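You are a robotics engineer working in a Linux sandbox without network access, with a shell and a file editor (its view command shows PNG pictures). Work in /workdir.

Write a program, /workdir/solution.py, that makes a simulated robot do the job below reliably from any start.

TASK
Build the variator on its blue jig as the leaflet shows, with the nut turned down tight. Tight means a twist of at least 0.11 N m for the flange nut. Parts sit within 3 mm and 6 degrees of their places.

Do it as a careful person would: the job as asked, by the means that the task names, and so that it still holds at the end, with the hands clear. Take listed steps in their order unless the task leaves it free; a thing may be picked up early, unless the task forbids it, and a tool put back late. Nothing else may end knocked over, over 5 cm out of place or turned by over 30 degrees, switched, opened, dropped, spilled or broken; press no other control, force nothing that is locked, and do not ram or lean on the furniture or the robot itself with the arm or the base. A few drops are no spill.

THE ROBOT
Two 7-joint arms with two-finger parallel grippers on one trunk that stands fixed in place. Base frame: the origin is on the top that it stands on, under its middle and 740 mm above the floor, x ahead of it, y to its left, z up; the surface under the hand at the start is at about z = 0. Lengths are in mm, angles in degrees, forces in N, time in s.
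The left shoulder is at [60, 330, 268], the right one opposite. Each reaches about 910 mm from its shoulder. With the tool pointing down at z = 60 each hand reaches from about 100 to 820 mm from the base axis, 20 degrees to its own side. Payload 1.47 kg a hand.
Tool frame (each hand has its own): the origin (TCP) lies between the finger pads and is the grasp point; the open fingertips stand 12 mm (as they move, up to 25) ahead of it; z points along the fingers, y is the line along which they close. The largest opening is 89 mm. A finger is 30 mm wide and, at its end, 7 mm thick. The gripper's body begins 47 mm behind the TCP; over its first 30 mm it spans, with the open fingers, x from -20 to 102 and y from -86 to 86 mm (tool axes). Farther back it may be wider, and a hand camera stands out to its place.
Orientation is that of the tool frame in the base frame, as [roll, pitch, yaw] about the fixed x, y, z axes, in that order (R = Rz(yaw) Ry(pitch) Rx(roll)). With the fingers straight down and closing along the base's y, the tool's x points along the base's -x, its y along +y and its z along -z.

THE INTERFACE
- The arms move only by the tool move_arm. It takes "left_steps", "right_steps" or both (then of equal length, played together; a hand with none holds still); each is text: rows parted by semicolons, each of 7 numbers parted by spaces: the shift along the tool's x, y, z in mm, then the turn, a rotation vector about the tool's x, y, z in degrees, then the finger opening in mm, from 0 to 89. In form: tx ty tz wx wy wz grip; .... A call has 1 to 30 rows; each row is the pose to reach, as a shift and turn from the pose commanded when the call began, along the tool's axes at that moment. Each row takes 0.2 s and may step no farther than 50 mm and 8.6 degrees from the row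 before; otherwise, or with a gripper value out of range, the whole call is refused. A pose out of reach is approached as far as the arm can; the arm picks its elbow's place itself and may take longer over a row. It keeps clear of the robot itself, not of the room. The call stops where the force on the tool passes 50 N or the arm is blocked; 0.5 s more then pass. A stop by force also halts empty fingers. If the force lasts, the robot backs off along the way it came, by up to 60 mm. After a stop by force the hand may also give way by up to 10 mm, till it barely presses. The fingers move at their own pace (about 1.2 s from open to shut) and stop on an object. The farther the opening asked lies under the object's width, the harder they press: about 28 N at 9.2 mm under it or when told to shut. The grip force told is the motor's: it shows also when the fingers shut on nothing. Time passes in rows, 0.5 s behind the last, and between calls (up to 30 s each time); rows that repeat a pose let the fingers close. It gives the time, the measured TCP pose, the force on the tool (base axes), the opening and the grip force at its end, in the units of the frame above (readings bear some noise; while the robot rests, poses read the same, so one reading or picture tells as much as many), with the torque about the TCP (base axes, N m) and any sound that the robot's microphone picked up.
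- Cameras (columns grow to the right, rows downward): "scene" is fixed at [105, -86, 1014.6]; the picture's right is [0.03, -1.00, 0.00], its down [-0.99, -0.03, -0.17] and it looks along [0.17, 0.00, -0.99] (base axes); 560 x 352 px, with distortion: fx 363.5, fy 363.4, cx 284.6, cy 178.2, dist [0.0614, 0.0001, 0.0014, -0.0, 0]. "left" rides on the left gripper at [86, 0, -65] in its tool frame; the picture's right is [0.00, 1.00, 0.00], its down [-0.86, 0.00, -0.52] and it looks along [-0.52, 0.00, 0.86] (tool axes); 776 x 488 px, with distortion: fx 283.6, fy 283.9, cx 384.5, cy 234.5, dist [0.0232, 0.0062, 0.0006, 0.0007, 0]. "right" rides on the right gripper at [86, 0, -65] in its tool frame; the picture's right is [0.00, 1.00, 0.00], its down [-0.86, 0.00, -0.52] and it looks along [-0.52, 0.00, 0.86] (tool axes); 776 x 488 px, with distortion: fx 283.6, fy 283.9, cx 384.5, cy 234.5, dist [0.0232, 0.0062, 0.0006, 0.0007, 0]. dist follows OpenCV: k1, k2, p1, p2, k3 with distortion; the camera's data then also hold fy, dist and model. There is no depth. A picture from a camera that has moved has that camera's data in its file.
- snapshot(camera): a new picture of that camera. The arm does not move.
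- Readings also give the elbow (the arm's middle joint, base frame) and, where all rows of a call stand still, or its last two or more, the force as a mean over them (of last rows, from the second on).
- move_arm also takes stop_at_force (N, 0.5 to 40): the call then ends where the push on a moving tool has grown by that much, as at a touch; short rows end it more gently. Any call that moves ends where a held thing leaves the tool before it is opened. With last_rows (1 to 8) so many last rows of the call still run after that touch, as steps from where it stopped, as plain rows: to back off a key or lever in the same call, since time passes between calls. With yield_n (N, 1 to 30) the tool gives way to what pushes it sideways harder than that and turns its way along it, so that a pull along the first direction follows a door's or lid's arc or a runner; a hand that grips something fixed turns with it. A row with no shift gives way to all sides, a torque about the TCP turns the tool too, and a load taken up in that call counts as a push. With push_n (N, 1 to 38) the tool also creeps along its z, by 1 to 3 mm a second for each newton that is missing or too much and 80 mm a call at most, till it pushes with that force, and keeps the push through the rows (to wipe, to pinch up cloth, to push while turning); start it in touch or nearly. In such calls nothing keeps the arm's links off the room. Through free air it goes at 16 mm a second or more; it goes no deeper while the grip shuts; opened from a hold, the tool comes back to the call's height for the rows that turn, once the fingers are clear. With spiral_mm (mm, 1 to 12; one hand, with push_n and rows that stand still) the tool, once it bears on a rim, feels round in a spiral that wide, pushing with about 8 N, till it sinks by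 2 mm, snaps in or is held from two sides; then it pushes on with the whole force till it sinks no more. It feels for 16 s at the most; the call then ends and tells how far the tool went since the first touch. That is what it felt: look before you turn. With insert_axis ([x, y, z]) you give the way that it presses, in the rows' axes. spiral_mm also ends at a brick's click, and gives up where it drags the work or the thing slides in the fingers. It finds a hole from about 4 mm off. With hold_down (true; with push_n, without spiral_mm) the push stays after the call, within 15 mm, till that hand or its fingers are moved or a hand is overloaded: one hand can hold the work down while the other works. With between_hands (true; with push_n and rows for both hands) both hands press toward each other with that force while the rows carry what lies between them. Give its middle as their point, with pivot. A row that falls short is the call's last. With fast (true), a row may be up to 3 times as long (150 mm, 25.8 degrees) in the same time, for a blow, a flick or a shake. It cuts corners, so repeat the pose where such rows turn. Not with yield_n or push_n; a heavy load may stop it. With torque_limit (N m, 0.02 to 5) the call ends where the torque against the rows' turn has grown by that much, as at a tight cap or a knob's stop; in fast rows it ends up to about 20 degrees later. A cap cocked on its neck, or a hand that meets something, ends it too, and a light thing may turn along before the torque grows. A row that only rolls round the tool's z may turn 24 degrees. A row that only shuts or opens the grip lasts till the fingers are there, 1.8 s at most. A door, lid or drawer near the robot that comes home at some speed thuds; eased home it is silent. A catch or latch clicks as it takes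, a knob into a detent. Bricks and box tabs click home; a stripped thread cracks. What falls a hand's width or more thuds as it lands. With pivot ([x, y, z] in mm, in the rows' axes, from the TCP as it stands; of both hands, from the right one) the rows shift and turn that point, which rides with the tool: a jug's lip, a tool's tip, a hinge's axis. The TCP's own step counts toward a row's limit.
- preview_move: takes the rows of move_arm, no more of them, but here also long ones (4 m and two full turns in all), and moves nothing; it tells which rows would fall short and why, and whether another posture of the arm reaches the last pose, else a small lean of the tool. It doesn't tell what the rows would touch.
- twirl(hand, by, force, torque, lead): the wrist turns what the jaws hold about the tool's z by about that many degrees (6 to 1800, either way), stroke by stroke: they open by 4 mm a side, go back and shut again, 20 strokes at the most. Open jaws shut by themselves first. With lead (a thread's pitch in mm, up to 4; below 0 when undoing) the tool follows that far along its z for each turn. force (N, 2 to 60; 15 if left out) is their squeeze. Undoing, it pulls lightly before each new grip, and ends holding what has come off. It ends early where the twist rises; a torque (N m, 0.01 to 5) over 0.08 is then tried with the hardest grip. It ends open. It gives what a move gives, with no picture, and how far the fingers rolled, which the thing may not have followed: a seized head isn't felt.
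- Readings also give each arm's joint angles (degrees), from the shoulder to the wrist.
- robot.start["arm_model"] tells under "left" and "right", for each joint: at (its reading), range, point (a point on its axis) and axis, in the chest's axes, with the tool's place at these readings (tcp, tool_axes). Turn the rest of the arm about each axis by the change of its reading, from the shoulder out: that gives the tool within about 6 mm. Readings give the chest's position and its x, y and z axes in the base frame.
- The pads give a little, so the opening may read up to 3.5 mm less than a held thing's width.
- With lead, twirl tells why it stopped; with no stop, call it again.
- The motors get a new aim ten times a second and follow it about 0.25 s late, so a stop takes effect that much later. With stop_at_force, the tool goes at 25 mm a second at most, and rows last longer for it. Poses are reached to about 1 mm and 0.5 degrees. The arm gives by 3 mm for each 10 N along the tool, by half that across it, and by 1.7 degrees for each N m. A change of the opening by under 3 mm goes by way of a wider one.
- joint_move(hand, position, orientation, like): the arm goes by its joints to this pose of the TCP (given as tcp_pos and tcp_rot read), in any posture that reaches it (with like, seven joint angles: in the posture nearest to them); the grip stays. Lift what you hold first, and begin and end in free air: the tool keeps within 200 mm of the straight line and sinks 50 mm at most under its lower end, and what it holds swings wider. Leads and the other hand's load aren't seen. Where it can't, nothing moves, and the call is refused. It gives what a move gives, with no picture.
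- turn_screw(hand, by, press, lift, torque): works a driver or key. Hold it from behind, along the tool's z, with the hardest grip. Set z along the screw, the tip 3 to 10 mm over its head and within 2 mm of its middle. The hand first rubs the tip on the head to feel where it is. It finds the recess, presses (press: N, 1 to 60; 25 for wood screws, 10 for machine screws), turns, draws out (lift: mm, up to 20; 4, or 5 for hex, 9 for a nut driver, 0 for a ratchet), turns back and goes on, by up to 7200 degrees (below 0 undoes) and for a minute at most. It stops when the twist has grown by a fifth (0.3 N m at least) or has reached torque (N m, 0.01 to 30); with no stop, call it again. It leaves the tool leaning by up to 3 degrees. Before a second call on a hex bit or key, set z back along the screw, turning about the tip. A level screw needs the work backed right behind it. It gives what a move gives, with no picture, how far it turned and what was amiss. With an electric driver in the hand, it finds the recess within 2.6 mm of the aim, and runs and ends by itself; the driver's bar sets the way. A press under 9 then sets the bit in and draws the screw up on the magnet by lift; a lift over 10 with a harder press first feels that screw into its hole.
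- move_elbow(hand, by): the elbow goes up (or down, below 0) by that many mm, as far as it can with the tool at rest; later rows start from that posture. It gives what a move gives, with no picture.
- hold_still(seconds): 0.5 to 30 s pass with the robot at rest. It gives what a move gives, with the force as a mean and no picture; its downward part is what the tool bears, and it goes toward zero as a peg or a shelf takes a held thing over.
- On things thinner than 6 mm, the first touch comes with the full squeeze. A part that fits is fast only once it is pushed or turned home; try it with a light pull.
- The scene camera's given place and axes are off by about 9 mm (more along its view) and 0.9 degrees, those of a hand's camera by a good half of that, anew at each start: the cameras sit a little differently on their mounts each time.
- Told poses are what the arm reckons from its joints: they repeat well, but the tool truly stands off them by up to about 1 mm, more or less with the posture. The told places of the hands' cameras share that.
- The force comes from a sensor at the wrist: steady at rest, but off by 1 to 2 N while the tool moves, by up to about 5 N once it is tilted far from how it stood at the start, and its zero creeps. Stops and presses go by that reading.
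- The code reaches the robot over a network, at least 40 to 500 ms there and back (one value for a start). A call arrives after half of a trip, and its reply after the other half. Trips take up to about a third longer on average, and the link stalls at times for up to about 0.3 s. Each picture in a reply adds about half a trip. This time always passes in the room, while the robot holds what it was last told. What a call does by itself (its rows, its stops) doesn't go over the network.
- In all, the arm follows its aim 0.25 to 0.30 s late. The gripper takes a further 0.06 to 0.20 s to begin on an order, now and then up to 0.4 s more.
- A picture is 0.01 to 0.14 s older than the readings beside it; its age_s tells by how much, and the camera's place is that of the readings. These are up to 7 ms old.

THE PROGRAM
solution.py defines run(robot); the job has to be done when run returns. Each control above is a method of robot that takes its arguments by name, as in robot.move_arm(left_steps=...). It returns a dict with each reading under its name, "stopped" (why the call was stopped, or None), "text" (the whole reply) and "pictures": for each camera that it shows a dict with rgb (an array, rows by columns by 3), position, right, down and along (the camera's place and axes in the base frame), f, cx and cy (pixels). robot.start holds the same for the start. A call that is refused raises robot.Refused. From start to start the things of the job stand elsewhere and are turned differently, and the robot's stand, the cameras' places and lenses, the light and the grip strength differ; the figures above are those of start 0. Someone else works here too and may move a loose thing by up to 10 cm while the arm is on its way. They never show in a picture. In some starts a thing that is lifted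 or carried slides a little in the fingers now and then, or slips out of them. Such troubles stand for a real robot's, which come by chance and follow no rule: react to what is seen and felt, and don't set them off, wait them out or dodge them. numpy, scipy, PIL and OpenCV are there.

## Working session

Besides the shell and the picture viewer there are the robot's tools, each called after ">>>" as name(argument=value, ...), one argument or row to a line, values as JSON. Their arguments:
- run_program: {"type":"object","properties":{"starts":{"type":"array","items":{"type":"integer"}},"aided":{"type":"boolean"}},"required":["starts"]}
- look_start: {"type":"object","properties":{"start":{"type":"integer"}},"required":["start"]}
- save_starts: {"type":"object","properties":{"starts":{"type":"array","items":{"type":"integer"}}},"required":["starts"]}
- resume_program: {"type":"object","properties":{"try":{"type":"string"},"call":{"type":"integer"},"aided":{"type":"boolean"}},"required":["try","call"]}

Start 0 reads:
t: 0.0
left_tcp_pos: [547.0, 9.0, 274.7]
left_tcp_rot: [180.0, 0.0, 180.0]
left_wrist_force: [0.0, 0.0, 0.0]
left_ft_torque: [0.0, 0.0, 0.0]
left_grip_width: 88.7
left_finger_force: 0.0
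left_joint angles: [12.0, 23.6, 27.9, 81.1, -11.0, 78.0, -139.8]
left_elbow: [210.9, 272.9, 518.0]
right_tcp_pos: [362.8, -287.9, 322.9]
right_tcp_rot: [-179.9, 0.0, 180.0]
right_wrist_force: [0.0, 0.0, 0.0]
right_ft_torque: [0.0, 0.0, 0.0]
right_grip_width: 88.7
right_finger_force: 0.0
right_joint angles: [70.0, -50.4, -39.5, 129.9, -29.5, 92.7, -139.3]
right_elbow: [23.0, -529.0, 486.1]
chest position: [0.1, -0.1, 268.0]
chest axes: [[1.0, 0.0004, 0.0], [-0.0004, 1.0, 0.0], [0.0, 0.0, 1.0]]
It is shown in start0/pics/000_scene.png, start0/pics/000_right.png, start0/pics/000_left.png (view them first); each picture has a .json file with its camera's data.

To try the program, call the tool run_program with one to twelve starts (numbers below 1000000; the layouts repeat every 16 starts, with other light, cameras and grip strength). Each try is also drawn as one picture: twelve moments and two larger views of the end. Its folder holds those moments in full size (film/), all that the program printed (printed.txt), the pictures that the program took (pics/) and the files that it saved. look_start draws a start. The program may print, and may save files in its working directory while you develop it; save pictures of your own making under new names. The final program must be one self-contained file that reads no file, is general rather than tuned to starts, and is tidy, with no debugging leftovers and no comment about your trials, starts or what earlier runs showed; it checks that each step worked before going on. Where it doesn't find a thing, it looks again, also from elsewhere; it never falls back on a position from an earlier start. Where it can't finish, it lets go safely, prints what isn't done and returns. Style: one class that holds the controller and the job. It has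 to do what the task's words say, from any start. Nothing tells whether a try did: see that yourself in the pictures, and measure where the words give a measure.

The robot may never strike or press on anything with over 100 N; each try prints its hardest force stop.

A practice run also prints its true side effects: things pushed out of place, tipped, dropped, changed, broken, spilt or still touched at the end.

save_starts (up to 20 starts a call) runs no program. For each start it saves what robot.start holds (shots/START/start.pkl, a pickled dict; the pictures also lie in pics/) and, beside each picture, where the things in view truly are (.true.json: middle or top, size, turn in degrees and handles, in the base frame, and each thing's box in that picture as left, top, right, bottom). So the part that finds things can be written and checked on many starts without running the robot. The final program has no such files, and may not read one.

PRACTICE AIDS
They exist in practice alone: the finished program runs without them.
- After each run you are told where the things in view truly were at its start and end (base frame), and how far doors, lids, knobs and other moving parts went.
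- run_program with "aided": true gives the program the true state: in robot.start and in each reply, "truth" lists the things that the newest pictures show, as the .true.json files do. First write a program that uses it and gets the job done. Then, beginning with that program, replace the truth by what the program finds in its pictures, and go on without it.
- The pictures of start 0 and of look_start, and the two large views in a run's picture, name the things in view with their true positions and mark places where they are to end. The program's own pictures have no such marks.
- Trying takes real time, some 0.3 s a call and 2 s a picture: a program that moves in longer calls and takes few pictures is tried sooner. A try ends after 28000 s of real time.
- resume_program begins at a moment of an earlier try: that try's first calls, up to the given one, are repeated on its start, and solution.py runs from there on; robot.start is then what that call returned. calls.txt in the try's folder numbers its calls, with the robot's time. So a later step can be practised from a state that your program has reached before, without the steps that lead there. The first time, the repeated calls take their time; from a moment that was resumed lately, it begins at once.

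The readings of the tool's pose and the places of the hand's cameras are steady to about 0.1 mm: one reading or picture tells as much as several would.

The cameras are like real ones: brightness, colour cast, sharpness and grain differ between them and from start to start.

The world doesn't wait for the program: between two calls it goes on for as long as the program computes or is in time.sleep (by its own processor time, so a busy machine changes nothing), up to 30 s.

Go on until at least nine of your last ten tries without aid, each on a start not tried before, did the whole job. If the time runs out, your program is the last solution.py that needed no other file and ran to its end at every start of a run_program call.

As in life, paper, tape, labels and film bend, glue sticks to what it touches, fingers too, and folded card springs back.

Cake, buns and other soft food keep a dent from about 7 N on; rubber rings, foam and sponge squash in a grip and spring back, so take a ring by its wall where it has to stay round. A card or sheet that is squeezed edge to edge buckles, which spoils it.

```bash
cd /workdir; ls -laR . | head -50; cat start0/pics/*.json; nproc; free -g; python3 -V
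```

```text
.:
total 16
drwxr-xr-x  4 agent agent 4096 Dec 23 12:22 .
drwxr-xr-x 22 root  root  4096 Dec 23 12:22 ..
drwxr-xr-x  2 agent agent 4096 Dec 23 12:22 pics
drwxr-xr-x  3 agent agent 4096 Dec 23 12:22 start0

./pics:
total 8
drwxr-xr-x 2 agent agent 4096 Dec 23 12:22 .
drwxr-xr-x 4 agent agent 4096 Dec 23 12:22 ..

./start0:
total 12
drwxr-xr-x 3 agent agent 4096 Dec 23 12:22 .
drwxr-xr-x 4 agent agent 4096 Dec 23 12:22 ..
drwxr-xr-x 2 agent agent 4096 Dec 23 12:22 pics

./start0/pics:
total 1208
drwxr-xr-x 2 agent agent   4096 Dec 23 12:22 .
drwxr-xr-x 3 agent agent   4096 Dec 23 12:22 ..
-rw-r--r-- 1 agent agent    269 Jan  1  1970 000_left.json
-rw-r--r-- 1 agent agent 443950 Jan  1  1970 000_left.png
-rw-r--r-- 1 agent agent    272 Jan  1  1970 000_right.json
-rw-r--r-- 1 agent agent 503250 Jan  1  1970 000_right.png
-rw-r--r-- 1 agent agent    271 Jan  1  1970 000_scene.json
-rw-r--r-- 1 agent agent 263325 Jan  1  1970 000_scene.png
{"position": [460.3, 8.6, 338.9], "right": [-0.0004, 1.0, -0.0005], "down": [0.8553, 0.0005, 0.5182], "along": [0.5182, -0.0002, -0.8553], "f": 283.6, "cx": 384.5, "cy": 234.5, "fy": 283.9, "dist": [0.0232, 0.0062, 0.0006, 0.0007, 0], "model": "radial", "age_s": 0.127}{"position": [277.1, -286.8, 387.7], "right": [-0.0003, 1.0, -0.0019], "down": [0.8553, 0.0012, 0.5181], "along": [0.5181, -0.0015, -0.8553], "f": 283.6, "cx": 384.5, "cy": 234.5, "fy": 283.9, "dist": [0.0232, 0.0062, 0.0006, 0.0007, 0], "model": "radial", "age_s": 0.119}{"position": [105.0, -86.0, 1014.6], "right": [0.0264, -0.9997, 0.0], "down": [-0.9858, -0.0261, -0.1659], "along": [0.1659, 0.0044, -0.9861], "f": 363.5, "cx": 284.6, "cy": 178.2, "fy": 363.4, "dist": [0.0614, 0.0001, 0.0014, -0.0, 0], "model": "radial", "age_s": 0.138}2
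               total        used        free      shared  buff/cache   available
Mem:               3           0           3           0           0           3
Swap:              0           0           0
Python 3.13.15
```

View /workdir/start0/pics/000_scene.png

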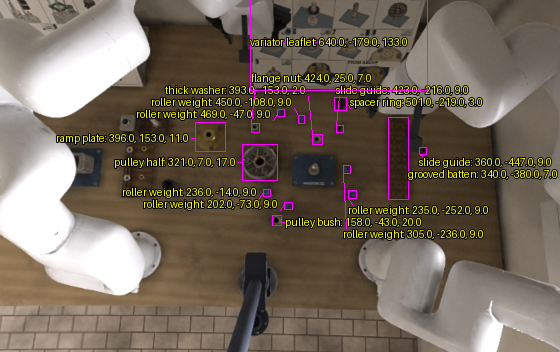

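View /workdir/start0/pics/000_right.png

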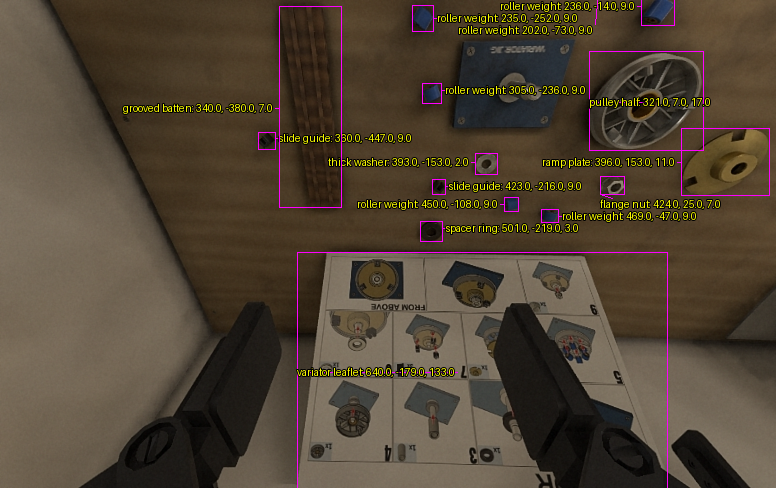

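View /workdir/start0/pics/000_left.png

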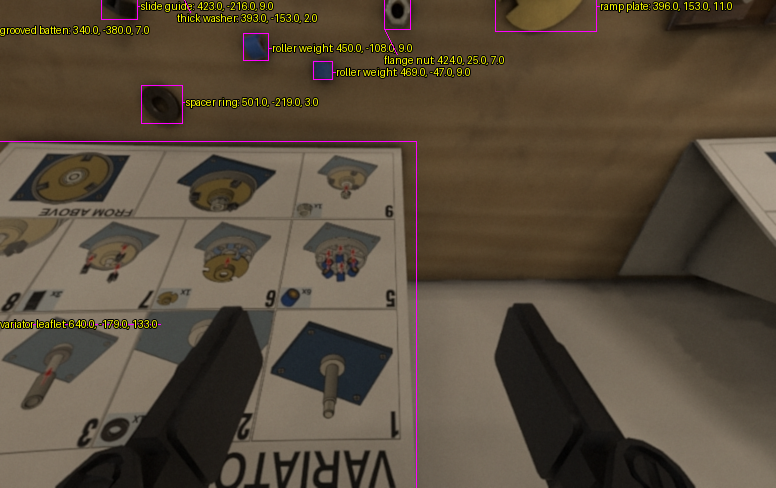

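>>> save_starts(
  starts=[0,1,2,3,4,5,6,7,8,9,10,11,12,13,14,15],
)

```text
shots/0: start.pkl, pics/000_scene.true.json, pics/000_right.true.json, pics/000_left.true.json
shots/1: start.pkl, pics/000_scene.true.json, pics/000_right.true.json, pics/000_left.true.json
shots/2: start.pkl, pics/000_scene.true.json, pics/000_right.true.json, pics/000_left.true.json
shots/3: start.pkl, pics/000_scene.true.json, pics/000_right.true.json, pics/000_left.true.json
shots/4: start.pkl, pics/000_scene.true.json, pics/000_right.true.json, pics/000_left.true.json
shots/5: start.pkl, pics/000_scene.true.json, pics/000_right.true.json, pics/000_left.true.json
shots/6: start.pkl, pics/000_scene.true.json, pics/000_right.true.json, pics/000_left.true.json
shots/7: start.pkl, pics/000_scene.true.json, pics/000_right.true.json, pics/000_left.true.json
shots/8: start.pkl, pics/000_scene.true.json, pics/000_right.true.json, pics/000_left.true.json
shots/9: start.pkl, pics/000_scene.true.json, pics/000_right.true.json, pics/000_left.true.json
shots/10: start.pkl, pics/000_scene.true.json, pics/000_right.true.json, pics/000_left.true.json
shots/11: start.pkl, pics/000_scene.true.json, pics/000_right.true.json, pics/000_left.true.json
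shots/12: start.pkl, pics/000_scene.true.json, pics/000_right.true.json, pics/000_left.true.json
shots/13: start.pkl, pics/000_scene.true.json, pics/000_right.true.json, pics/000_left.true.json
shots/14: start.pkl, pics/000_scene.true.json, pics/000_right.true.json, pics/000_left.true.json
shots/15: start.pkl, pics/000_scene.true.json, pics/000_right.true.json, pics/000_left.true.json
```

```bash
cd /workdir; ls -R shots/0; cat shots/0/pics/000_scene.true.json; echo; python3 -c "
import pickle
s=pickle.load(open('shots/0/start.pkl','rb'))
for k,v in s.items():
    if k=='pictures':
        for c,p in v.items(): print(c,{a:(b if a!='rgb' else b.shape) for a,b in p.items()})
    else: print(k,':',v)
"; pip list 2>/dev/null
```

```text
shots/0:
pics
start.pkl

shots/0/pics:
000_left.json
000_left.png
000_left.true.json
000_right.json
000_right.png
000_right.true.json
000_scene.json
000_scene.png
000_scene.true.json
{"time_s": 0.0, "things": [{"name": "spacer ring", "centre": [501.0, -219.0, 3.0], "size": [34.0, 34.0, 6.0], "yaw": -85.0, "tilt": 0, "foot_top_z": [0.0, 6.0], "box": [334, 97, 346, 110]}, {"name": "pulley bush", "centre": [158.0, -43.0, 20.0], "size": [24.0, 24.0, 40.0], "yaw": 163.0, "tilt": 0, "foot_top_z": [0.0, 40.0], "box": [272, 215, 281, 225]}, {"name": "pulley half", "centre": [321.0, 7.0, 17.0], "size": [100.0, 100.0, 33.0], "yaw": 178.0, "tilt": 0, "foot_top_z": [0.0, 33.0], "box": [242, 144, 277, 180]}, {"name": "ramp plate", "centre": [396.0, 153.0, 11.0], "size": [86.0, 85.0, 21.0], "yaw": 160.0, "tilt": 0, "foot_top_z": [0.0, 21.0], "box": [195, 122, 225, 151]}, {"name": "roller weight", "centre": [235.0, -252.0, 9.0], "size": [18.0, 14.0, 18.0], "yaw": 58.0, "tilt": 0, "foot_top_z": [0.0, 18.0], "box": [348, 190, 356, 198]}, {"name": "roller weight",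 "centre": [236.0, -14.0, 9.0], "size": [18.0, 14.0, 18.0], "yaw": 68.0, "tilt": 0, "foot_top_z": [0.0, 18.0], "box": [263, 189, 270, 196]}, {"name": "roller weight", "centre": [202.0, -73.0, 9.0], "size": [18.0, 14.0, 18.0], "yaw": -58.0, "tilt": 0, "foot_top_z": [0.0, 18.0], "box": [284, 202, 292, 209]}, {"name": "roller weight", "centre": [469.0, -47.0, 9.0], "size": [18.0, 14.0, 18.0], "yaw": -96.0, "tilt": 0, "foot_top_z": [0.0, 18.0], "box": [277, 109, 284, 116]}, {"name": "roller weight", "centre": [450.0, -108.0, 9.0], "size": [18.0, 14.0, 18.0], "yaw": -166.0, "tilt": 0, "foot_top_z": [0.0, 18.0], "box": [298, 115, 304, 123]}, {"name": "roller weight", "centre": [305.0, -236.0, 9.0], "size": [18.0, 14.0, 18.0], "yaw": -65.0, "tilt": 0, "foot_top_z": [0.0, 18.0], "box": [343, 165, 350, 173]}, {"name": "slide guide", "centre": [360.0, -447.0, 9.0], "size": [12.0, 12.0, 18.0], "yaw": -143.0, "tilt": 0, "foot_top_z": [0.0, 18.0], "box": [419, 147, 426, 154]}, {"name": "slide guide", "centre": [423.0, -216.0, 9.0], "size": [12.0, 12.0, 18.0], "yaw": 149.0, "tilt": 0, "foot_top_z": [0.0, 18.0], "box": [336, 125, 343, 132]}, {"name": "thick washer", "centre": [393.0, -153.0, 2.0], "size": [28.0, 28.0, 4.0], "yaw": 68.0, "tilt": 0, "foot_top_z": [0.0, 5.0], "box": [312, 134, 322, 144]}, {"name": "flange nut", "centre": [424.0, 25.0, 7.0], "size": [24.0, 24.0, 13.0], "yaw": -86.0, "tilt": 0, "foot_top_z": [0.0, 13.0], "box": [251, 123, 259, 132]}, {"name": "variator leaflet", "centre": [640.0, -179.0, 133.0], "size": [420.0, 193.0, 265.0], "yaw": -91.0, "tilt": 0, "foot_top_z": [0.0, 265.0], "box": [250, -2, 427, 90]}, {"name": "grooved batten", "centre": [340.0, -380.0, 7.0], "size": [44.0, 230.0, 13.0], "yaw": -90.0, "tilt": 0, "foot_top_z": [0.0, 13.0], "box": [388, 117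, 408, 199]}]}
stopped : None
text : t: 0.0
left_tcp_pos: [547.0, 9.0, 274.7]
left_tcp_rot: [180.0, 0.0, 180.0]
left_wrist_force: [0.0, 0.0, 0.0]
left_ft_torque: [0.0, 0.0, 0.0]
left_grip_width: 88.7
left_finger_force: 0.0
left_joint angles: [12.0, 23.6, 27.9, 81.1, -11.0, 78.0, -139.8]
left_elbow: [210.9, 272.9, 518.0]
right_tcp_pos: [362.8, -287.9, 322.9]
right_tcp_rot: [-179.9, 0.0, 180.0]
right_wrist_force: [0.0, 0.0, 0.0]
right_ft_torque: [0.0, 0.0, 0.0]
right_grip_width: 88.7
right_finger_force: 0.0
right_joint angles: [70.0, -50.4, -39.5, 129.9, -29.5, 92.7, -139.3]
right_elbow: [23.0, -529.0, 486.1]
chest position: [0.1, -0.1, 268.0]
chest axes: [[1.0, 0.0004, 0.0], [-0.0004, 1.0, 0.0], [0.0, 0.0, 1.0]]
t : 0.0
left_tcp_pos : [547.0, 9.0, 274.7]
left_tcp_rot : [180.0, 0.0, 180.0]
left_wrist_force : [0.0, 0.0, 0.0]
left_ft_torque : [0.0, 0.0, 0.0]
left_grip_width : 88.7
left_finger_force : 0.0
left_joint angles : [12.0, 23.6, 27.9, 81.1, -11.0, 78.0, -139.8]
left_elbow : [210.9, 272.9, 518.0]
right_tcp_pos : [362.8, -287.9, 322.9]
right_tcp_rot : [-179.9, 0.0, 180.0]
right_wrist_force : [0.0, 0.0, 0.0]
right_ft_torque : [0.0, 0.0, 0.0]
right_grip_width : 88.7
right_finger_force : 0.0
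right_joint angles : [70.0, -50.4, -39.5, 129.9, -29.5, 92.7, -139.3]
right_elbow : [23.0, -529.0, 486.1]
chest position : [0.1, -0.1, 268.0]
chest axes : [[1.0, 0.0004, 0.0], [-0.0004, 1.0, 0.0], [0.0, 0.0, 1.0]]
scene {'position': array([ 105. ,  -86. , 1014.6]), 'right': array([ 0.0264, -0.9997,  0.    ]), 'down': array([-0.9858, -0.0261, -0.1659]), 'along': array([ 0.1659,  0.0044, -0.9861]), 'f': 363.5, 'cx': 284.6, 'cy': 178.2, 'fy': 363.4, 'dist': array([ 0.0614,  0.0001,  0.0014, -0.    ,  0.    ]), 'model': 'radial', 'age_s': 0.138, 'rgb': (352, 560, 3)}
right {'position': array([ 277.1, -286.8,  387.7]), 'right': array([-3.0e-04,  1.0e+00, -1.9e-03]), 'down': array([0.8553, 0.0012, 0.5181]), 'along': array([ 0.5181, -0.0015, -0.8553]), 'f': 283.6, 'cx': 384.5, 'cy': 234.5, 'fy': 283.9, 'dist': array([0.0232, 0.0062, 0.0006, 0.0007, 0.    ]), 'model': 'radial', 'age_s': 0.119, 'rgb': (488, 776, 3)}
left {'position': array([460.3,   8.6, 338.9]), 'right': array([-4.e-04,  1.e+00, -5.e-04]), 'down': array([8.553e-01, 5.000e-04, 5.182e-01]), 'along': array([ 5.182e-01, -2.000e-04, -8.553e-01]), 'f': 283.6, 'cx': 384.5, 'cy': 234.5, 'fy': 283.9, 'dist': array([0.0232, 0.0062, 0.0006, 0.0007, 0.    ]), 'model': 'radial', 'age_s': 0.127, 'rgb': (488, 776, 3)}
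arm_model : {'left': {'at': [12.0, 23.57, 27.88, 81.08, -11.05, 78.01, -139.81], 'range': [[-175.0, 175.0], [-116.0, 118.0], [-175.0, 175.0], [-3.0, 181.0], [-175.0, 175.0], [-95.0, 178.0], [-175.0, 175.0]], 'point': [[60.0, 330.0, 0.0], [60.0, 330.0, 0.0], [174.6, 305.6, 268.6], [211.1, 272.8, 250.0], [488.7, 57.8, 253.5], [488.7, 57.8, 253.5], [546.9, 8.7, 156.5]], 'axis': [[0.0, 0.0, -1.0], [0.2079, 0.9781, 0.0], [-0.3912, 0.0832, -0.9165], [0.603, 0.7755, -0.187], [-0.7475, 0.6312, 0.2071], [0.6452, 0.764, 0.0004], [-0.0008, 0.0001, 1.0]], 'slides': [False, False, False, False, False, False, False], 'tcp': [547.0, 8.7, 6.7], 'tool_axes': [[-1.0, -0.0001, -0.0008], [-0.0001, 1.0, -0.0001], [0.0008, -0.0001, -1.0]]}, 'right': {'at': [69.96, -50.37, -39.54, 129.87, -29.48, 92.71, -139.33], 'range': [[-175.0, 175.0], [-116.0, 118.0], [-175.0, 175.0], [-3.0, 181.0], [-175.0, 175.0], [-95.0, 178.0], [-175.0, 175.0]], 'point': [[60.0, -330.0, 0.0], [60.0, -330.0, 0.0], [-17.3, -542.0, 186.9], [22.9, -529.2, 218.1], [304.8, -337.1, 301.6], [304.8, -337.1, 301.6], [362.5, -287.7, 204.6]], 'axis': [[0.0, 0.0, 1.0], [-0.9395, 0.3426, 0.0], [-0.2639, -0.7236, 0.6378], [-0.5854, 0.6457, 0.4903], [0.7575, 0.6511, 0.047], [-0.6518, 0.7584, -0.0016], [0.0008, -0.0013, -1.0]], 'slides': [False, False, False, False, False, False, False], 'tcp': [362.6, -287.9, 54.8], 'tool_axes': [[-1.0, 0.0, -0.0008], [0.0, 1.0, -0.0013], [0.0008, -0.0013, -1.0]]}}
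```

```bash
cd /workdir; python3 -c "
import json,glob
for s in range(16):
    th={}
    for c in ['scene','right','left']:
        for t in json.load(open(f'shots/{s}/pics/000_{c}.true.json'))['things']:
            th[(t['name'],tuple(t['centre']))]=t
    print('---',s)
    by={}
    for (n,c),t in th.items(): by.setdefault(n,[]).append(t)
    for n,l in by.items(): print('  ',n,l[0]['size'],[ (tuple(int(x) for x in t['centre']),int(t['yaw']),t['tilt']) for t in l], set(k for t in l for k in t)-{'name','centre','size','yaw','tilt','foot_top_z','box'} or '')
" | head -120; python3 -c "
import cv2, scipy, numpy; print(cv2.__version__, scipy.__version__, numpy.__version__)
import importlib
for m in ['matplotlib','torch','sklearn','skimage','numba','mujoco']:
    try: importlib.import_module(m); print(m,'ok')
    except Exception as e: print(m,'no')
"; which gcc g++
```

```text
--- 0
   spacer ring [34.0, 34.0, 6.0] [((501, -219, 3), -85, 0)] 
   pulley bush [24.0, 24.0, 40.0] [((158, -43, 20), 163, 0)] 
   pulley half [100.0, 100.0, 33.0] [((321, 7, 17), 178, 0)] 
   ramp plate [86.0, 85.0, 21.0] [((396, 153, 11), 160, 0)] 
   roller weight [18.0, 14.0, 18.0] [((235, -252, 9), 58, 0), ((236, -14, 9), 68, 0), ((202, -73, 9), -58, 0), ((469, -47, 9), -96, 0), ((450, -108, 9), -166, 0), ((305, -236, 9), -65, 0)] 
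   slide guide [12.0, 12.0, 18.0] [((360, -447, 9), -143, 0), ((423, -216, 9), 149, 0)] 
   thick washer [28.0, 28.0, 4.0] [((393, -153, 2), 68, 0)] 
   flange nut [24.0, 24.0, 13.0] [((424, 25, 7), -86, 0)] 
   variator leaflet [420.0, 193.0, 265.0] [((640, -179, 133), -91, 0)] 
   grooved batten [44.0, 230.0, 13.0] [((340, -380, 7), -90, 0)] 
--- 1
   spacer ring [34.0, 34.0, 6.0] [((197, -294, 3), 86, 0)] 
   pulley bush [24.0, 24.0, 40.0] [((383, -44, 20), 125, 0)] 
   pulley half [100.0, 100.0, 33.0] [((444, -141, 17), -161, 0)] 
   ramp plate [86.0, 85.0, 21.0] [((355, 173, 11), 81, 0)] 
   roller weight [18.0, 14.0, 18.0] [((436, -493, 9), 13, 0), ((287, -98, 17), 64, 0), ((406, -266, 9), 134, 0), ((462, -428, 7), -120, 90), ((295, -241, 9), 97, 0), ((397, 47, 9), 178, 0)] 
   slide guide [12.0, 12.0, 18.0] [((396, -324, 9), -90, 0), ((162, -175, 9), -111, 0), ((192, -82, 9), -64, 0)] 
   thick washer [28.0, 28.0, 4.0] [((186, 32, 2), 110, 0)] 
   grooved batten [44.0, 230.0, 13.0] [((337, -410, 7), -88, 0)] 
   variator leaflet [420.0, 193.0, 265.0] [((639, -145, 133), -90, 0)] 
--- 2
   spacer ring [34.0, 34.0, 6.0] [((163, 148, 3), 108, 0)] 
   pulley bush [24.0, 24.0, 40.0] [((411, -86, 20), -126, 0)] 
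   pulley half [100.0, 100.0, 33.0] [((278, 126, 17), -92, 0)] 
   ramp plate [86.0, 85.0, 21.0] [((320, 258, 11), -140, 0)] 
   roller weight [18.0, 14.0, 18.0] [((339, 4, 17), -27, 0), ((470, -220, 9), -55, 0), ((333, -198, 9), -4, 0), ((322, -372, 9), 65, 0), ((261, -161, 9), -10, 0), ((488, -305, 9), 36, 0)] 
   slide guide [12.0, 12.0, 18.0] [((482, -94, 9), 138, 0), ((369, -227, 9), 22, 0), ((380, 39, 9), -163, 0)] 
   thick washer [28.0, 28.0, 4.0] [((415, -202, 2), -92, 0)] 
   flange nut [24.0, 24.0, 13.0] [((175, -146, 7), 1, 0)] 
   grooved batten [44.0, 230.0, 13.0] [((340, -280, 7), -90, 0)] 
--- 3
   spacer ring [34.0, 34.0, 6.0] [((265, 183, 3), -95, 0)] 
   pulley bush [24.0, 24.0, 40.0] [((342, 60, 20), 143, 0)] 
   pulley half [100.0, 100.0, 33.0] [((138, -33, 17), 64, 0)] 
   ramp plate [86.0, 85.0, 21.0] [((225, 272, 11), -12, 0)] 
   roller weight [18.0, 14.0, 18.0] [((223, -131, 9), -8, 0), ((473, 20, 9), 25, 0), ((131, -220, 9), 174, 0), ((329, -39, 17), 2, 0), ((389, -185, 9), 40, 0), ((189, -190, 9), 173, 0)] 
   slide guide [12.0, 12.0, 18.0] [((468, -218, 9), -117, 0), ((356, -343, 9), -93, 0), ((443, -67, 9), -159, 0)] 
   thick washer [28.0, 28.0, 4.0] [((387, -121, 2), -33, 0)] 
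   flange nut [24.0, 24.0, 13.0] [((445, -29, 7), 91, 0)] 
   grooved batten [44.0, 230.0, 13.0] [((340, -280, 7), -90, 0)] 
--- 4
   spacer ring [34.0, 34.0, 6.0] [((345, 87, 3), 46, 0)] 
   pulley bush [24.0, 24.0, 40.0] [((162, -1, 20), -135, 0)] 
   pulley half [100.0, 100.0, 33.0] [((447, -37, 17), -145, 0)] 
   ramp plate [86.0, 85.0, 21.0] [((382, 200, 11), 93, 0)] 
   roller weight [18.0, 14.0, 18.0] [((219, 57, 9), -153, 0), ((169, -57, 9), 48, 0), ((262, -187, 9), -155, 0), ((278, -19, 17), 9, 0), ((223, 5, 9), 128, 0), ((215, -66, 9), 69, 0)] 
   slide guide [12.0, 12.0, 18.0] [((367, -373, 9), -34, 0), ((357, -137, 9), 109, 0), ((225, -178, 9), 23, 0)] 
   thick washer [28.0, 28.0, 4.0] [((129, 110, 2), 127, 0)] 
   flange nut [24.0, 24.0, 13.0] [((506, -384, 7), -114, 0)] 
   grooved batten [44.0, 230.0, 13.0] [((340, -280, 7), -90, 0)] 
--- 5
   spacer ring [34.0, 34.0, 6.0] [((282, 24, 3), -137, 0)] 
   pulley bush [24.0, 24.0, 40.0] [((399, -204, 20), -51, 0)] 
   pulley half [100.0, 100.0, 33.0] [((115, 109, 17), 173, 0)] 
   ramp plate [86.0, 85.0, 21.0] [((460, 42, 11), 20, 0)] 
   roller weight [18.0, 14.0, 18.0] [((471, -431, 9), -108, 0), ((244, -213, 9), -5, 0), ((385, -403, 9), 158, 119), ((370, -16, 9), 70, 0), ((217, -248, 9), 28, 0), ((421, -301, 9), 47, 0)] 
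   slide guide [12.0, 12.0, 18.0] [((215, -136, 9), 71, 0), ((498, -216, 9), -33, 0), ((446, -242, 9), 97, 0)] 
   thick washer [28.0, 28.0, 4.0] [((133, -143, 2), 120, 0)] 
   flange nut [24.0, 24.0, 13.0] [((503, -43, 7), -6, 0)] 
   variator leaflet [420.0, 193.0, 265.0] [((643, -220, 133), -90, 0)] 
--- 6
   spacer ring [34.0, 34.0, 6.0] [((117, -44, 3), 131, 0)] 
   pulley bush [24.0, 24.0, 40.0] [((348, -159, 20), 130, 0)] 
   pulley half [100.0, 100.0, 33.0] [((86, 188, 17), -128, 0)] 
   ramp plate [86.0, 85.0, 21.0] [((409, 94, 11), -111, 0)] 
   roller weight [18.0, 14.0, 18.0] [((297, 27, 9), -29, 0), ((394, -139, 9), 100, 0), ((117, -155, 9), 51, 0), ((385, -231, 9), -54, 0), ((212, 24, 9), -21, 0), ((230, -151, 17), -140, 11)] 
   slide guide [12.0, 12.0, 18.0] [((303, -234, 9), 45, 0), ((324, -267, 9), -80, 0), ((300, -182, 9), -75, 0)] 
   thick washer [28.0, 28.0, 4.0] [((105, 14, 2), 6, 0)] 
   flange nut [24.0, 24.0, 13.0] [((148, -252, 7), 29, 0)] 
   variator leaflet [420.0, 193.0, 265.0] [((594, -90, 133), -90, 0)] 
--- 7
   spacer ring [34.0, 34.0, 6.0] [((118, 58, 3), 12, 0)] 
   pulley bush [24.0, 24.0, 40.0] [((330, -35, 20), 178, 0)] 
   pulley half [100.0, 100.0, 33.0] [((282, 204, 17), -152, 0)] 
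   ramp plate [86.0, 85.0, 21.0] [((426, 63, 11), 4, 0)] 
   roller weight [18.0, 14.0, 18.0] [((430, -70, 9), 138, 0), ((289, -388, 9), -118, 0), ((278, -28, 17), -81, 0), ((296, -100, 9), -109, 0), ((189, -299, 9), -7, 0), ((103, -156, 9), 59, 0)] 
   slide guide [12.0, 12.0, 18.0] [((130, -5, 9), -58, 0), ((367, -85, 9), 174, 0), ((219, -179, 9), -49, 0)] 
   thick washer [28.0, 28.0, 4.0] [((414, -327, 2), -56, 0)] 
   flange nut [24.0, 24.0, 13.0] [((10, -176, 7), -153, 0)] 
   grooved batten [44.0, 230.0, 13.0] [((290, -230, 7), -90, 0)] 
--- 8
   spacer ring [34.0, 34.0, 6.0] [((411, -20, 3), 15, 0)] 
   pulley bush [24.0, 24.0, 40.0] [((428, -79, 20), 23, 0)] 
   pulley half [100.0, 100.0, 33.0] [((106, 99, 17), 83, 0)] 
   ramp plate [86.0, 85.0, 21.0] [((407, 104, 11), 24, 0)] 
   roller weight [18.0, 14.0, 18.0] [((44, -152, 9), 92, 0), ((439, -200, 9), -18, 0), ((61, -94, 9), -126, 0), ((482, -100, 9), -132, 0), ((208, -403, 9), -13, 0), ((409, -346, 9), -29, 0)] 
   slide guide [12.0, 12.0, 18.0] [((296, -157, 9), 126, 0), ((474, -66, 9), -80, 0), ((333, -193, 9), -175, 0)] 
   thick washer [28.0, 28.0, 4.0] [((174, -45, 2), 173, 0)] 
   flange nut [24.0, 24.0, 13.0] [((503, -221, 7), 111, 0)] 
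   variator leaflet [420.0, 193.0, 265.0] [((646, -39, 133), -90, 0)] 
--- 9
   spacer ring [34.0, 34.0, 6.0] [((194, -160, 3), -118, 0)] 
   pulley bush [24.0, 24.0, 40.0] [((431, 76, 20), -161, 0)] 
   pulley half [100.0, 100.0, 33.0] [((181, 134, 17), 143, 0)] 
   ramp plate [86.0, 85.0, 21.0] [((444, 222, 11), 117, 0)] 
   roller weight [18.0, 14.0, 18.0] [((182, -10, 9), 5, 0), ((204, -153, 15), -121, 11), ((448, -37, 9), -50, 0), ((402, -29, 9), 33, 0), ((391, -91, 9), -141, 0), ((331, -196, 9), -22, 0)] 
   slide guide [12.0, 12.0, 18.0] [((160, -352, 9), 61, 0), ((472, -109, 9), 12, 0), ((495, 14, 9), -165, 0)] 
   thick washer [28.0, 28.0, 4.0] [((487, -179, 2), 22, 0)] 
   flange nut [24.0, 24.0, 13.0] [((310, -143, 7), 73, 0)] 
   short spark plug [24.0, 21.0, 75.0] [((420, 395, 45), -90, 0)] 
--- 10
   spacer ring [34.0, 34.0, 6.0] [((320, 98, 3), -31, 0)] 
   pulley bush [24.0, 24.0, 40.0] [((192, 17, 20), 37, 0)] 
   pulley half [100.0, 100.0, 33.0] [((228, 203, 17), -179, 0)] 
   ramp plate [86.0, 85.0, 21.0] [((401, 290, 11), 69, 0)] 
   roller weight [18.0, 14.0, 18.0] [((381, -76, 9), -4, 0), ((195, -41, 9), -48, 0), ((256, 90, 9), 22, 0), ((333, -386, 9), 119, 0), ((259, -205, 9), -105, 0), ((396, -171, 9), 166, 0)] 
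   slide guide [12.0, 12.0, 18.0] [((502, 28, 9), -177, 0), ((417, 53, 9), 72, 0), ((413, -394, 9), 122, 0)] 
   thick washer [28.0, 28.0, 4.0] [((339, -153, 2), 113, 0)] 
   flange nut [24.0, 24.0, 13.0] [((501, -101, 7), -140, 0)] 
   grooved batten [44.0, 230.0, 13.0] [((340, -280, 7), -90, 0)] 
--- 11
   spacer ring [34.0, 34.0, 6.0] [((394, -102, 3), 42, 0)] 
   pulley bush [24.0, 24.0, 40.0] [((233, 57, 20), -75, 0)] 
   pulley half [100.0, 100.0, 33.0] [((182, 172, 17), -115, 0)] 
   ramp plate [86.0, 85.0, 21.0] [((420, 149, 11), -16, 0)] 
   roller weight [18.0, 14.0, 18.0] [((371, -215, 9), 151, 0), ((491, -118, 9), -4, 0), ((197, -68, 9), 114, 0), ((130, -218, 9), 55, 0), ((130, -110, 9), 179, 0), ((323, -219, 9), 48, 0)] 
   slide guide [12.0, 12.0, 18.0] [((290, 46, 9), -43, 0), ((443, -65, 9), 58, 0), ((196, 29, 9), -113, 0)] 
   thick washer [28.0, 28.0, 4.0] [((491, -18, 2), 170, 0)] 
   flange nut [24.0, 24.0, 13.0] [((273, -140, 7), 176, 0)] 
4.12.0 1.16.1 2.3.5
matplotlib no
torch no
sklearn no
skimage no
numba no
mujoco okwhich: no gcc in (/usr/local/sbin:/usr/local/bin:/usr/sbin:/usr/bin:/sbin:/bin)
which: no g++ in (/usr/local/sbin:/usr/local/bin:/usr/sbin:/usr/bin:/sbin:/bin)
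```

```bash
cd /workdir; mkdir -p dev; python3 -c "
import cv2,numpy as np
ims=[cv2.imread(f'shots/{s}/pics/000_scene.png') for s in range(16)]
for k in range(2):
    a=ims[8*k:8*k+8]
    m=np.vstack([np.hstack(a[0:3]),np.hstack(a[3:6]),np.hstack(a[6:8]+[a[0]*0])])
    cv2.imwrite(f'dev/scenes{k}.png',m)
"
```

```text
(no output)
```

View /workdir/dev/scenes0.png

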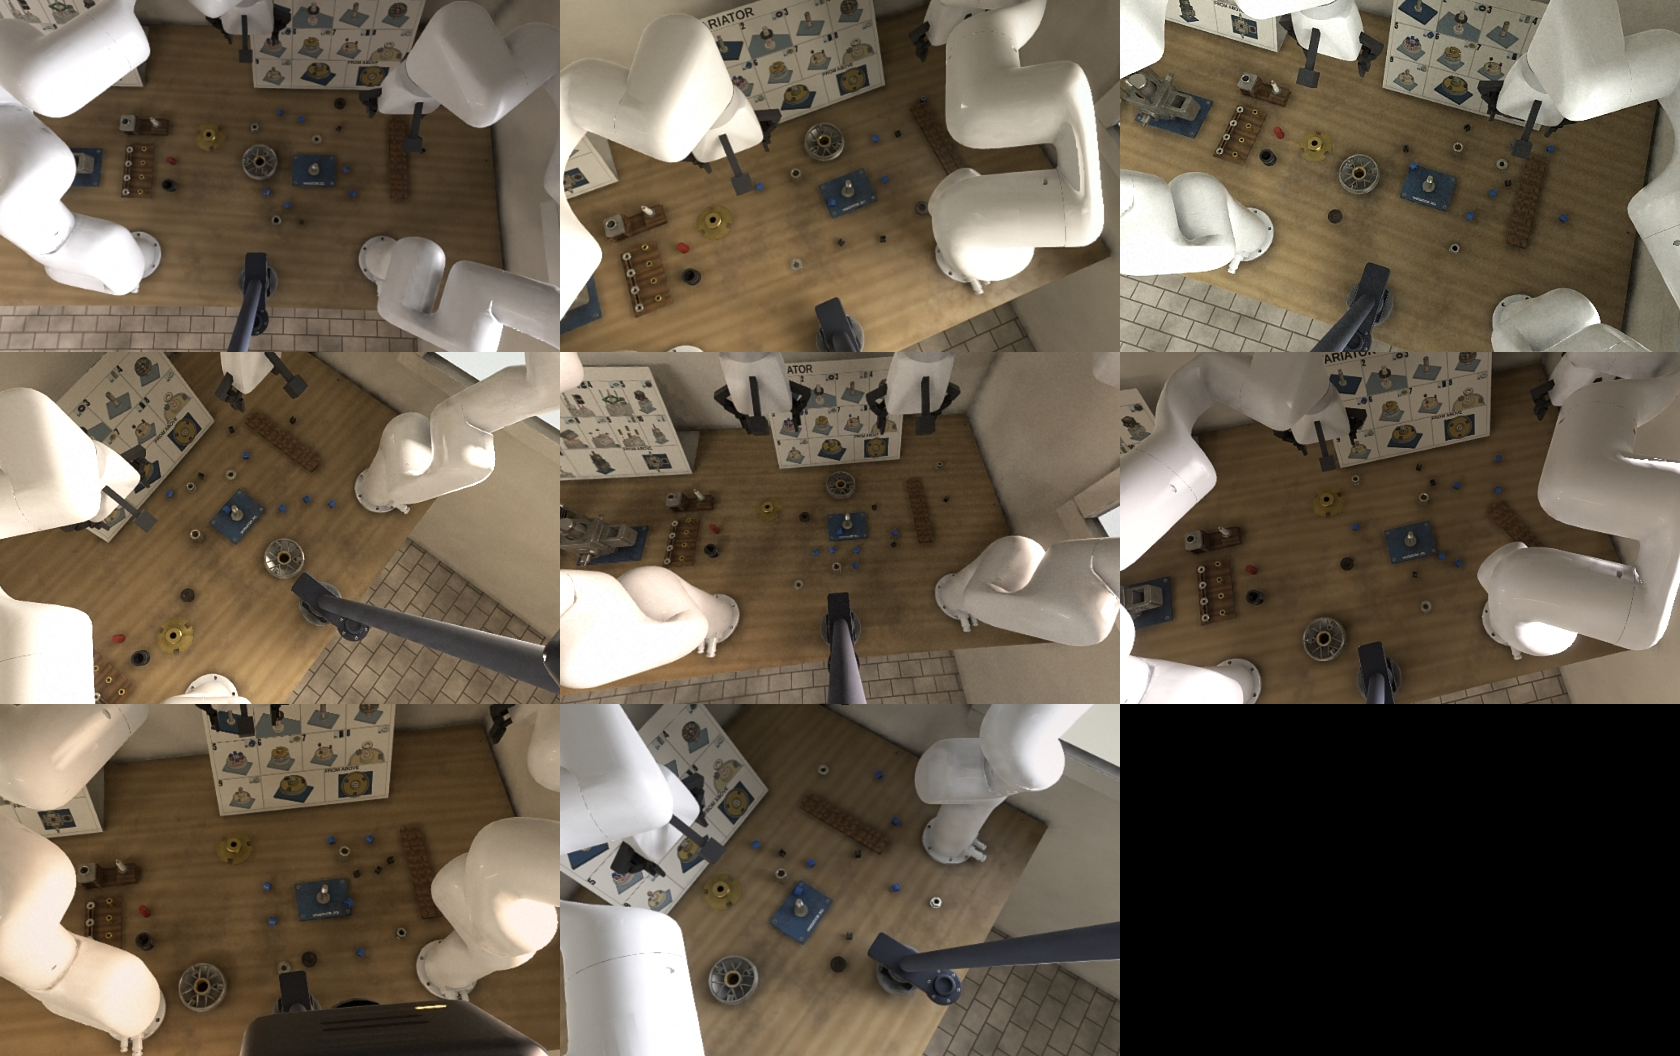

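View /workdir/dev/scenes1.png

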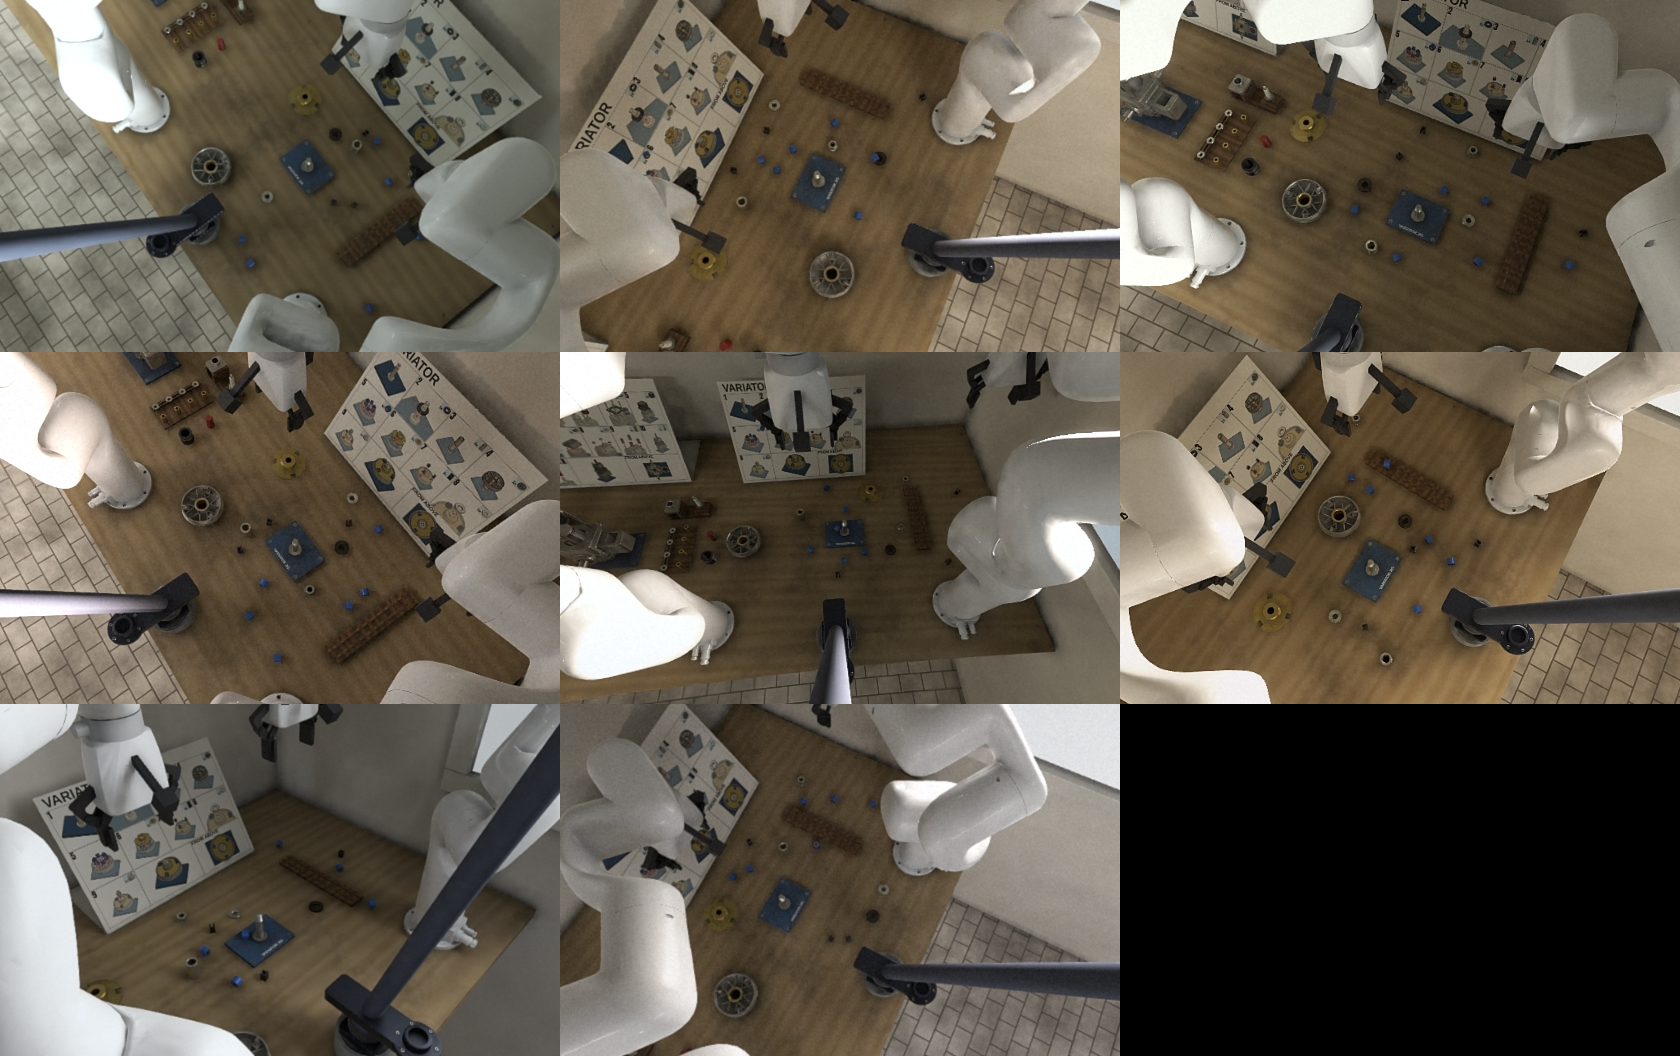

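```bash
cd /workdir; python3 -c "
import json,glob,pickle
for s in range(12,16):
    th={}
    for c in ['scene','right','left']:
        for t in json.load(open(f'shots/{s}/pics/000_{c}.true.json'))['things']:
            th[(t['name'],tuple(t['centre']))]=t
    print('---',s)
    by={}
    for (n,c),t in th.items(): by.setdefault(n,[]).append(t)
    for n,l in by.items(): print('  ',n,[ (tuple(int(x) for x in t['centre']),int(t['yaw']),t['tilt']) for t in l])
for s in range(16):
    st=pickle.load(open(f'shots/{s}/start.pkl','rb'))
    print(s,st['left_tcp_pos'],st['left_tcp_rot'],st['right_tcp_pos'],st['right_tcp_rot'],st['pictures']['scene']['position'],st['pictures']['scene']['rgb'].shape,st['pictures']['right']['f'],st['pictures']['right']['rgb'].shape, st['arm_model']['right']['point'][0], st['chest position'])
"
```

```text
--- 12
   spacer ring [((233, -179, 3), 93, 0)]
   pulley bush [((368, 88, 20), -16, 0)]
   pulley half [((294, 261, 17), -174, 0)]
   ramp plate [((450, -145, 11), 7, 0)]
   roller weight [((250, 60, 9), 138, 0), ((209, -36, 9), -160, 0), ((229, -99, 9), 73, 0), ((385, -56, 9), -180, 0), ((313, -25, 17), -40, 11), ((476, 1, 9), 58, 0)]
   slide guide [((180, -340, 9), 115, 0), ((421, -432, 9), -36, 0), ((166, -14, 9), -173, 0)]
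   thick washer [((312, -226, 2), -13, 0)]
   flange nut [((488, -271, 7), 115, 0)]
   grooved batten [((340, -280, 7), -90, 0)]
--- 13
   spacer ring [((244, -135, 3), 137, 0)]
   pulley bush [((125, 159, 20), -110, 0)]
   pulley half [((383, -67, 17), -173, 0)]
   ramp plate [((394, 191, 11), 164, 0)]
   roller weight [((355, -162, 9), -108, 0), ((119, 34, 9), 33, 0), ((351, -238, 20), -74, 0), ((410, -167, 9), -138, 0), ((104, -99, 9), -145, 0), ((173, -120, 9), -23, 0)]
   slide guide [((70, -168, 9), 174, 0), ((194, -82, 9), 103, 0), ((199, 123, 9), 40, 0)]
   thick washer [((270, 134, 2), 153, 0)]
   flange nut [((486, -315, 7), -156, 0)]
   grooved batten [((289, -234, 7), -94, 0)]
--- 14
   spacer ring [((283, -203, 3), 119, 0)]
   pulley bush [((327, 106, 20), 30, 0)]
   pulley half [((122, 167, 17), 4, 0)]
   ramp plate [((409, 260, 11), 97, 0)]
   roller weight [((324, -26, 17), -43, 0), ((196, -294, 9), 129, 0), ((250, 64, 9), -168, 0), ((509, -313, 9), 38, 0), ((331, -345, 9), -114, 0), ((353, 57, 9), 98, 0)]
   slide guide [((223, 17, 9), 18, 0), ((393, 6, 9), -32, 0), ((365, -394, 9), 14, 0)]
   thick washer [((398, -61, 2), 154, 0)]
   flange nut [((469, 29, 7), -71, 0)]
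   grooved batten [((340, -280, 7), -90, 0)]
--- 15
   spacer ring [((87, -122, 3), -35, 0)]
   pulley bush [((373, -172, 20), -20, 0)]
   pulley half [((291, 199, 17), -13, 0)]
   ramp plate [((432, 50, 11), 149, 0)]
   roller weight [((329, -370, 9), -8, 0), ((429, -86, 9), -136, 0), ((227, -406, 9), 93, 0), ((456, -49, 9), 95, 0), ((400, -323, 9), -160, 0), ((307, -226, 7), 17, 90)]
   slide guide [((153, -21, 9), -90, 0), ((469, -151, 9), -125, 0), ((115, -40, 9), -140, 0)]
   thick washer [((94, -199, 2), 1, 0)]
   flange nut [((439, -380, 7), 64, 0)]
   variator leaflet [((624, -103, 133), -86, 0)]
0 [547.0, 9.0, 274.7] [180.0, 0.0, 180.0] [362.8, -287.9, 322.9] [-179.9, 0.0, 180.0] [ 105.   -86.  1014.6] (352, 560, 3) 283.6 (488, 776, 3) [60.0, -330.0, 0.0] [0.1, -0.1, 268.0]
1 [316.7, 49.0, 379.6] [-180.0, 0.0, 180.0] [428.6, -404.4, 283.5] [180.0, 0.0, 179.9] [ -20.6    9.1 1032.2] (352, 560, 3) 283.6 (488, 776, 3) [60.0, -330.0, 0.0] [0.1, -0.2, 267.9]
2 [358.4, 157.9, 377.4] [-180.0, 0.0, 180.0] [351.3, -174.3, 363.4] [-180.0, 0.0, 179.9] [ -26.3  -87.4 1032.5] (352, 560, 3) 283.6 (488, 776, 3) [60.0, -330.0, 0.0] [-0.0, -0.1, 267.9]
3 [375.8, 110.2, 351.1] [180.0, 0.0, -180.0] [337.8, -197.6, 360.3] [180.0, 0.0, -180.0] [  17.2  114.1 1018.5] (352, 560, 3) 283.6 (488, 776, 3) [60.0, -330.0, 0.0] [0.1, 0.0, 268.0]
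4 [376.9, 106.2, 352.1] [180.0, 0.1, -180.0] [354.9, -165.3, 351.0] [-180.0, 0.0, 180.0] [-92.1  -7.  776.1] (352, 560, 3) 283.6 (488, 776, 3) [60.0, -330.0, 0.0] [-0.1, 0.0, 268.1]
5 [462.1, -14.5, 292.2] [180.0, 0.0, 179.9] [420.7, -484.0, 306.6] [-179.9, 0.2, -180.0] [  25.9  -72.2 1016.5] (352, 560, 3) 283.6 (488, 776, 3) [60.0, -330.0, 0.0] [0.0, -0.1, 268.0]
6 [462.3, 30.8, 372.2] [180.0, 0.1, -180.0] [428.4, -476.7, 294.2] [-180.0, 0.0, 180.0] [-121.6   28.3 1022.2] (352, 560, 3) 283.6 (488, 776, 3) [60.0, -330.0, 0.0] [-0.0, 0.1, 268.1]
7 [380.0, 91.5, 365.8] [179.9, -0.1, 180.0] [445.4, -349.9, 285.0] [-179.9, 0.2, -179.9] [  10.4  218.2 1000.8] (352, 560, 3) 283.6 (488, 776, 3) [60.0, -330.0, 0.0] [0.1, 0.0, 267.9]
8 [462.7, 13.2, 313.1] [-180.0, 0.0, -179.9] [370.8, -277.3, 346.1] [180.0, 0.0, -180.0] [ 110.  -204.9 1087.3] (352, 560, 3) 283.6 (488, 776, 3) [60.0, -330.0, 0.0] [-0.0, 0.1, 268.1]
9 [425.8, 181.7, 281.0] [180.0, -0.2, -179.9] [413.0, -208.8, 320.5] [-180.0, 0.0, -180.0] [123.9 178.5 986.6] (352, 560, 3) 283.6 (488, 776, 3) [60.0, -330.0, 0.0] [0.1, 0.0, 268.0]
10 [376.6, 107.4, 349.3] [-180.0, 0.0, -179.9] [423.0, -187.5, 296.3] [-180.0, 0.0, -179.9] [  23.2 -131.9 1030.8] (352, 560, 3) 283.6 (488, 776, 3) [60.0, -330.0, 0.0] [-0.0, -0.0, 268.0]
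11 [374.4, 115.1, 331.0] [-180.0, 0.0, -179.9] [432.9, -300.8, 271.1] [-180.0, 0.0, -179.9] [ 129.6 -259.9  962.8] (352, 560, 3) 283.6 (488, 776, 3) [60.0, -330.0, 0.0] [0.2, -0.0, 268.2]
12 [320.1, 25.2, 379.8] [-179.9, 0.1, -179.9] [456.0, -405.6, 332.1] [180.0, 0.0, 180.0] [-89.9  -7.4 778.1] (352, 560, 3) 283.6 (488, 776, 3) [60.0, -330.0, 0.0] [0.0, 0.2, 267.9]
13 [365.9, 140.2, 373.8] [180.0, 0.0, -179.9] [354.8, -165.1, 351.0] [180.0, 0.0, -179.9] [  61.8  201.7 1031.8] (352, 560, 3) 283.6 (488, 776, 3) [60.0, -330.0, 0.0] [0.2, 0.1, 267.9]
14 [370.8, 125.5, 327.8] [180.0, 0.0, -180.0] [347.9, -179.0, 370.9] [180.0, -0.1, 179.9] [-214.8  408.   729. ] (352, 560, 3) 283.6 (488, 776, 3) [60.0, -330.0, 0.0] [-0.1, -0.1, 267.8]
15 [462.8, -16.2, 279.0] [-180.0, 0.0, 180.0] [357.9, -436.1, 291.6] [-180.0, 0.0, -180.0] [  45.2  139.7 1039.4] (352, 560, 3) 283.6 (488, 776, 3) [60.0, -330.0, 0.0] [-0.1, -0.1, 268.1]
```

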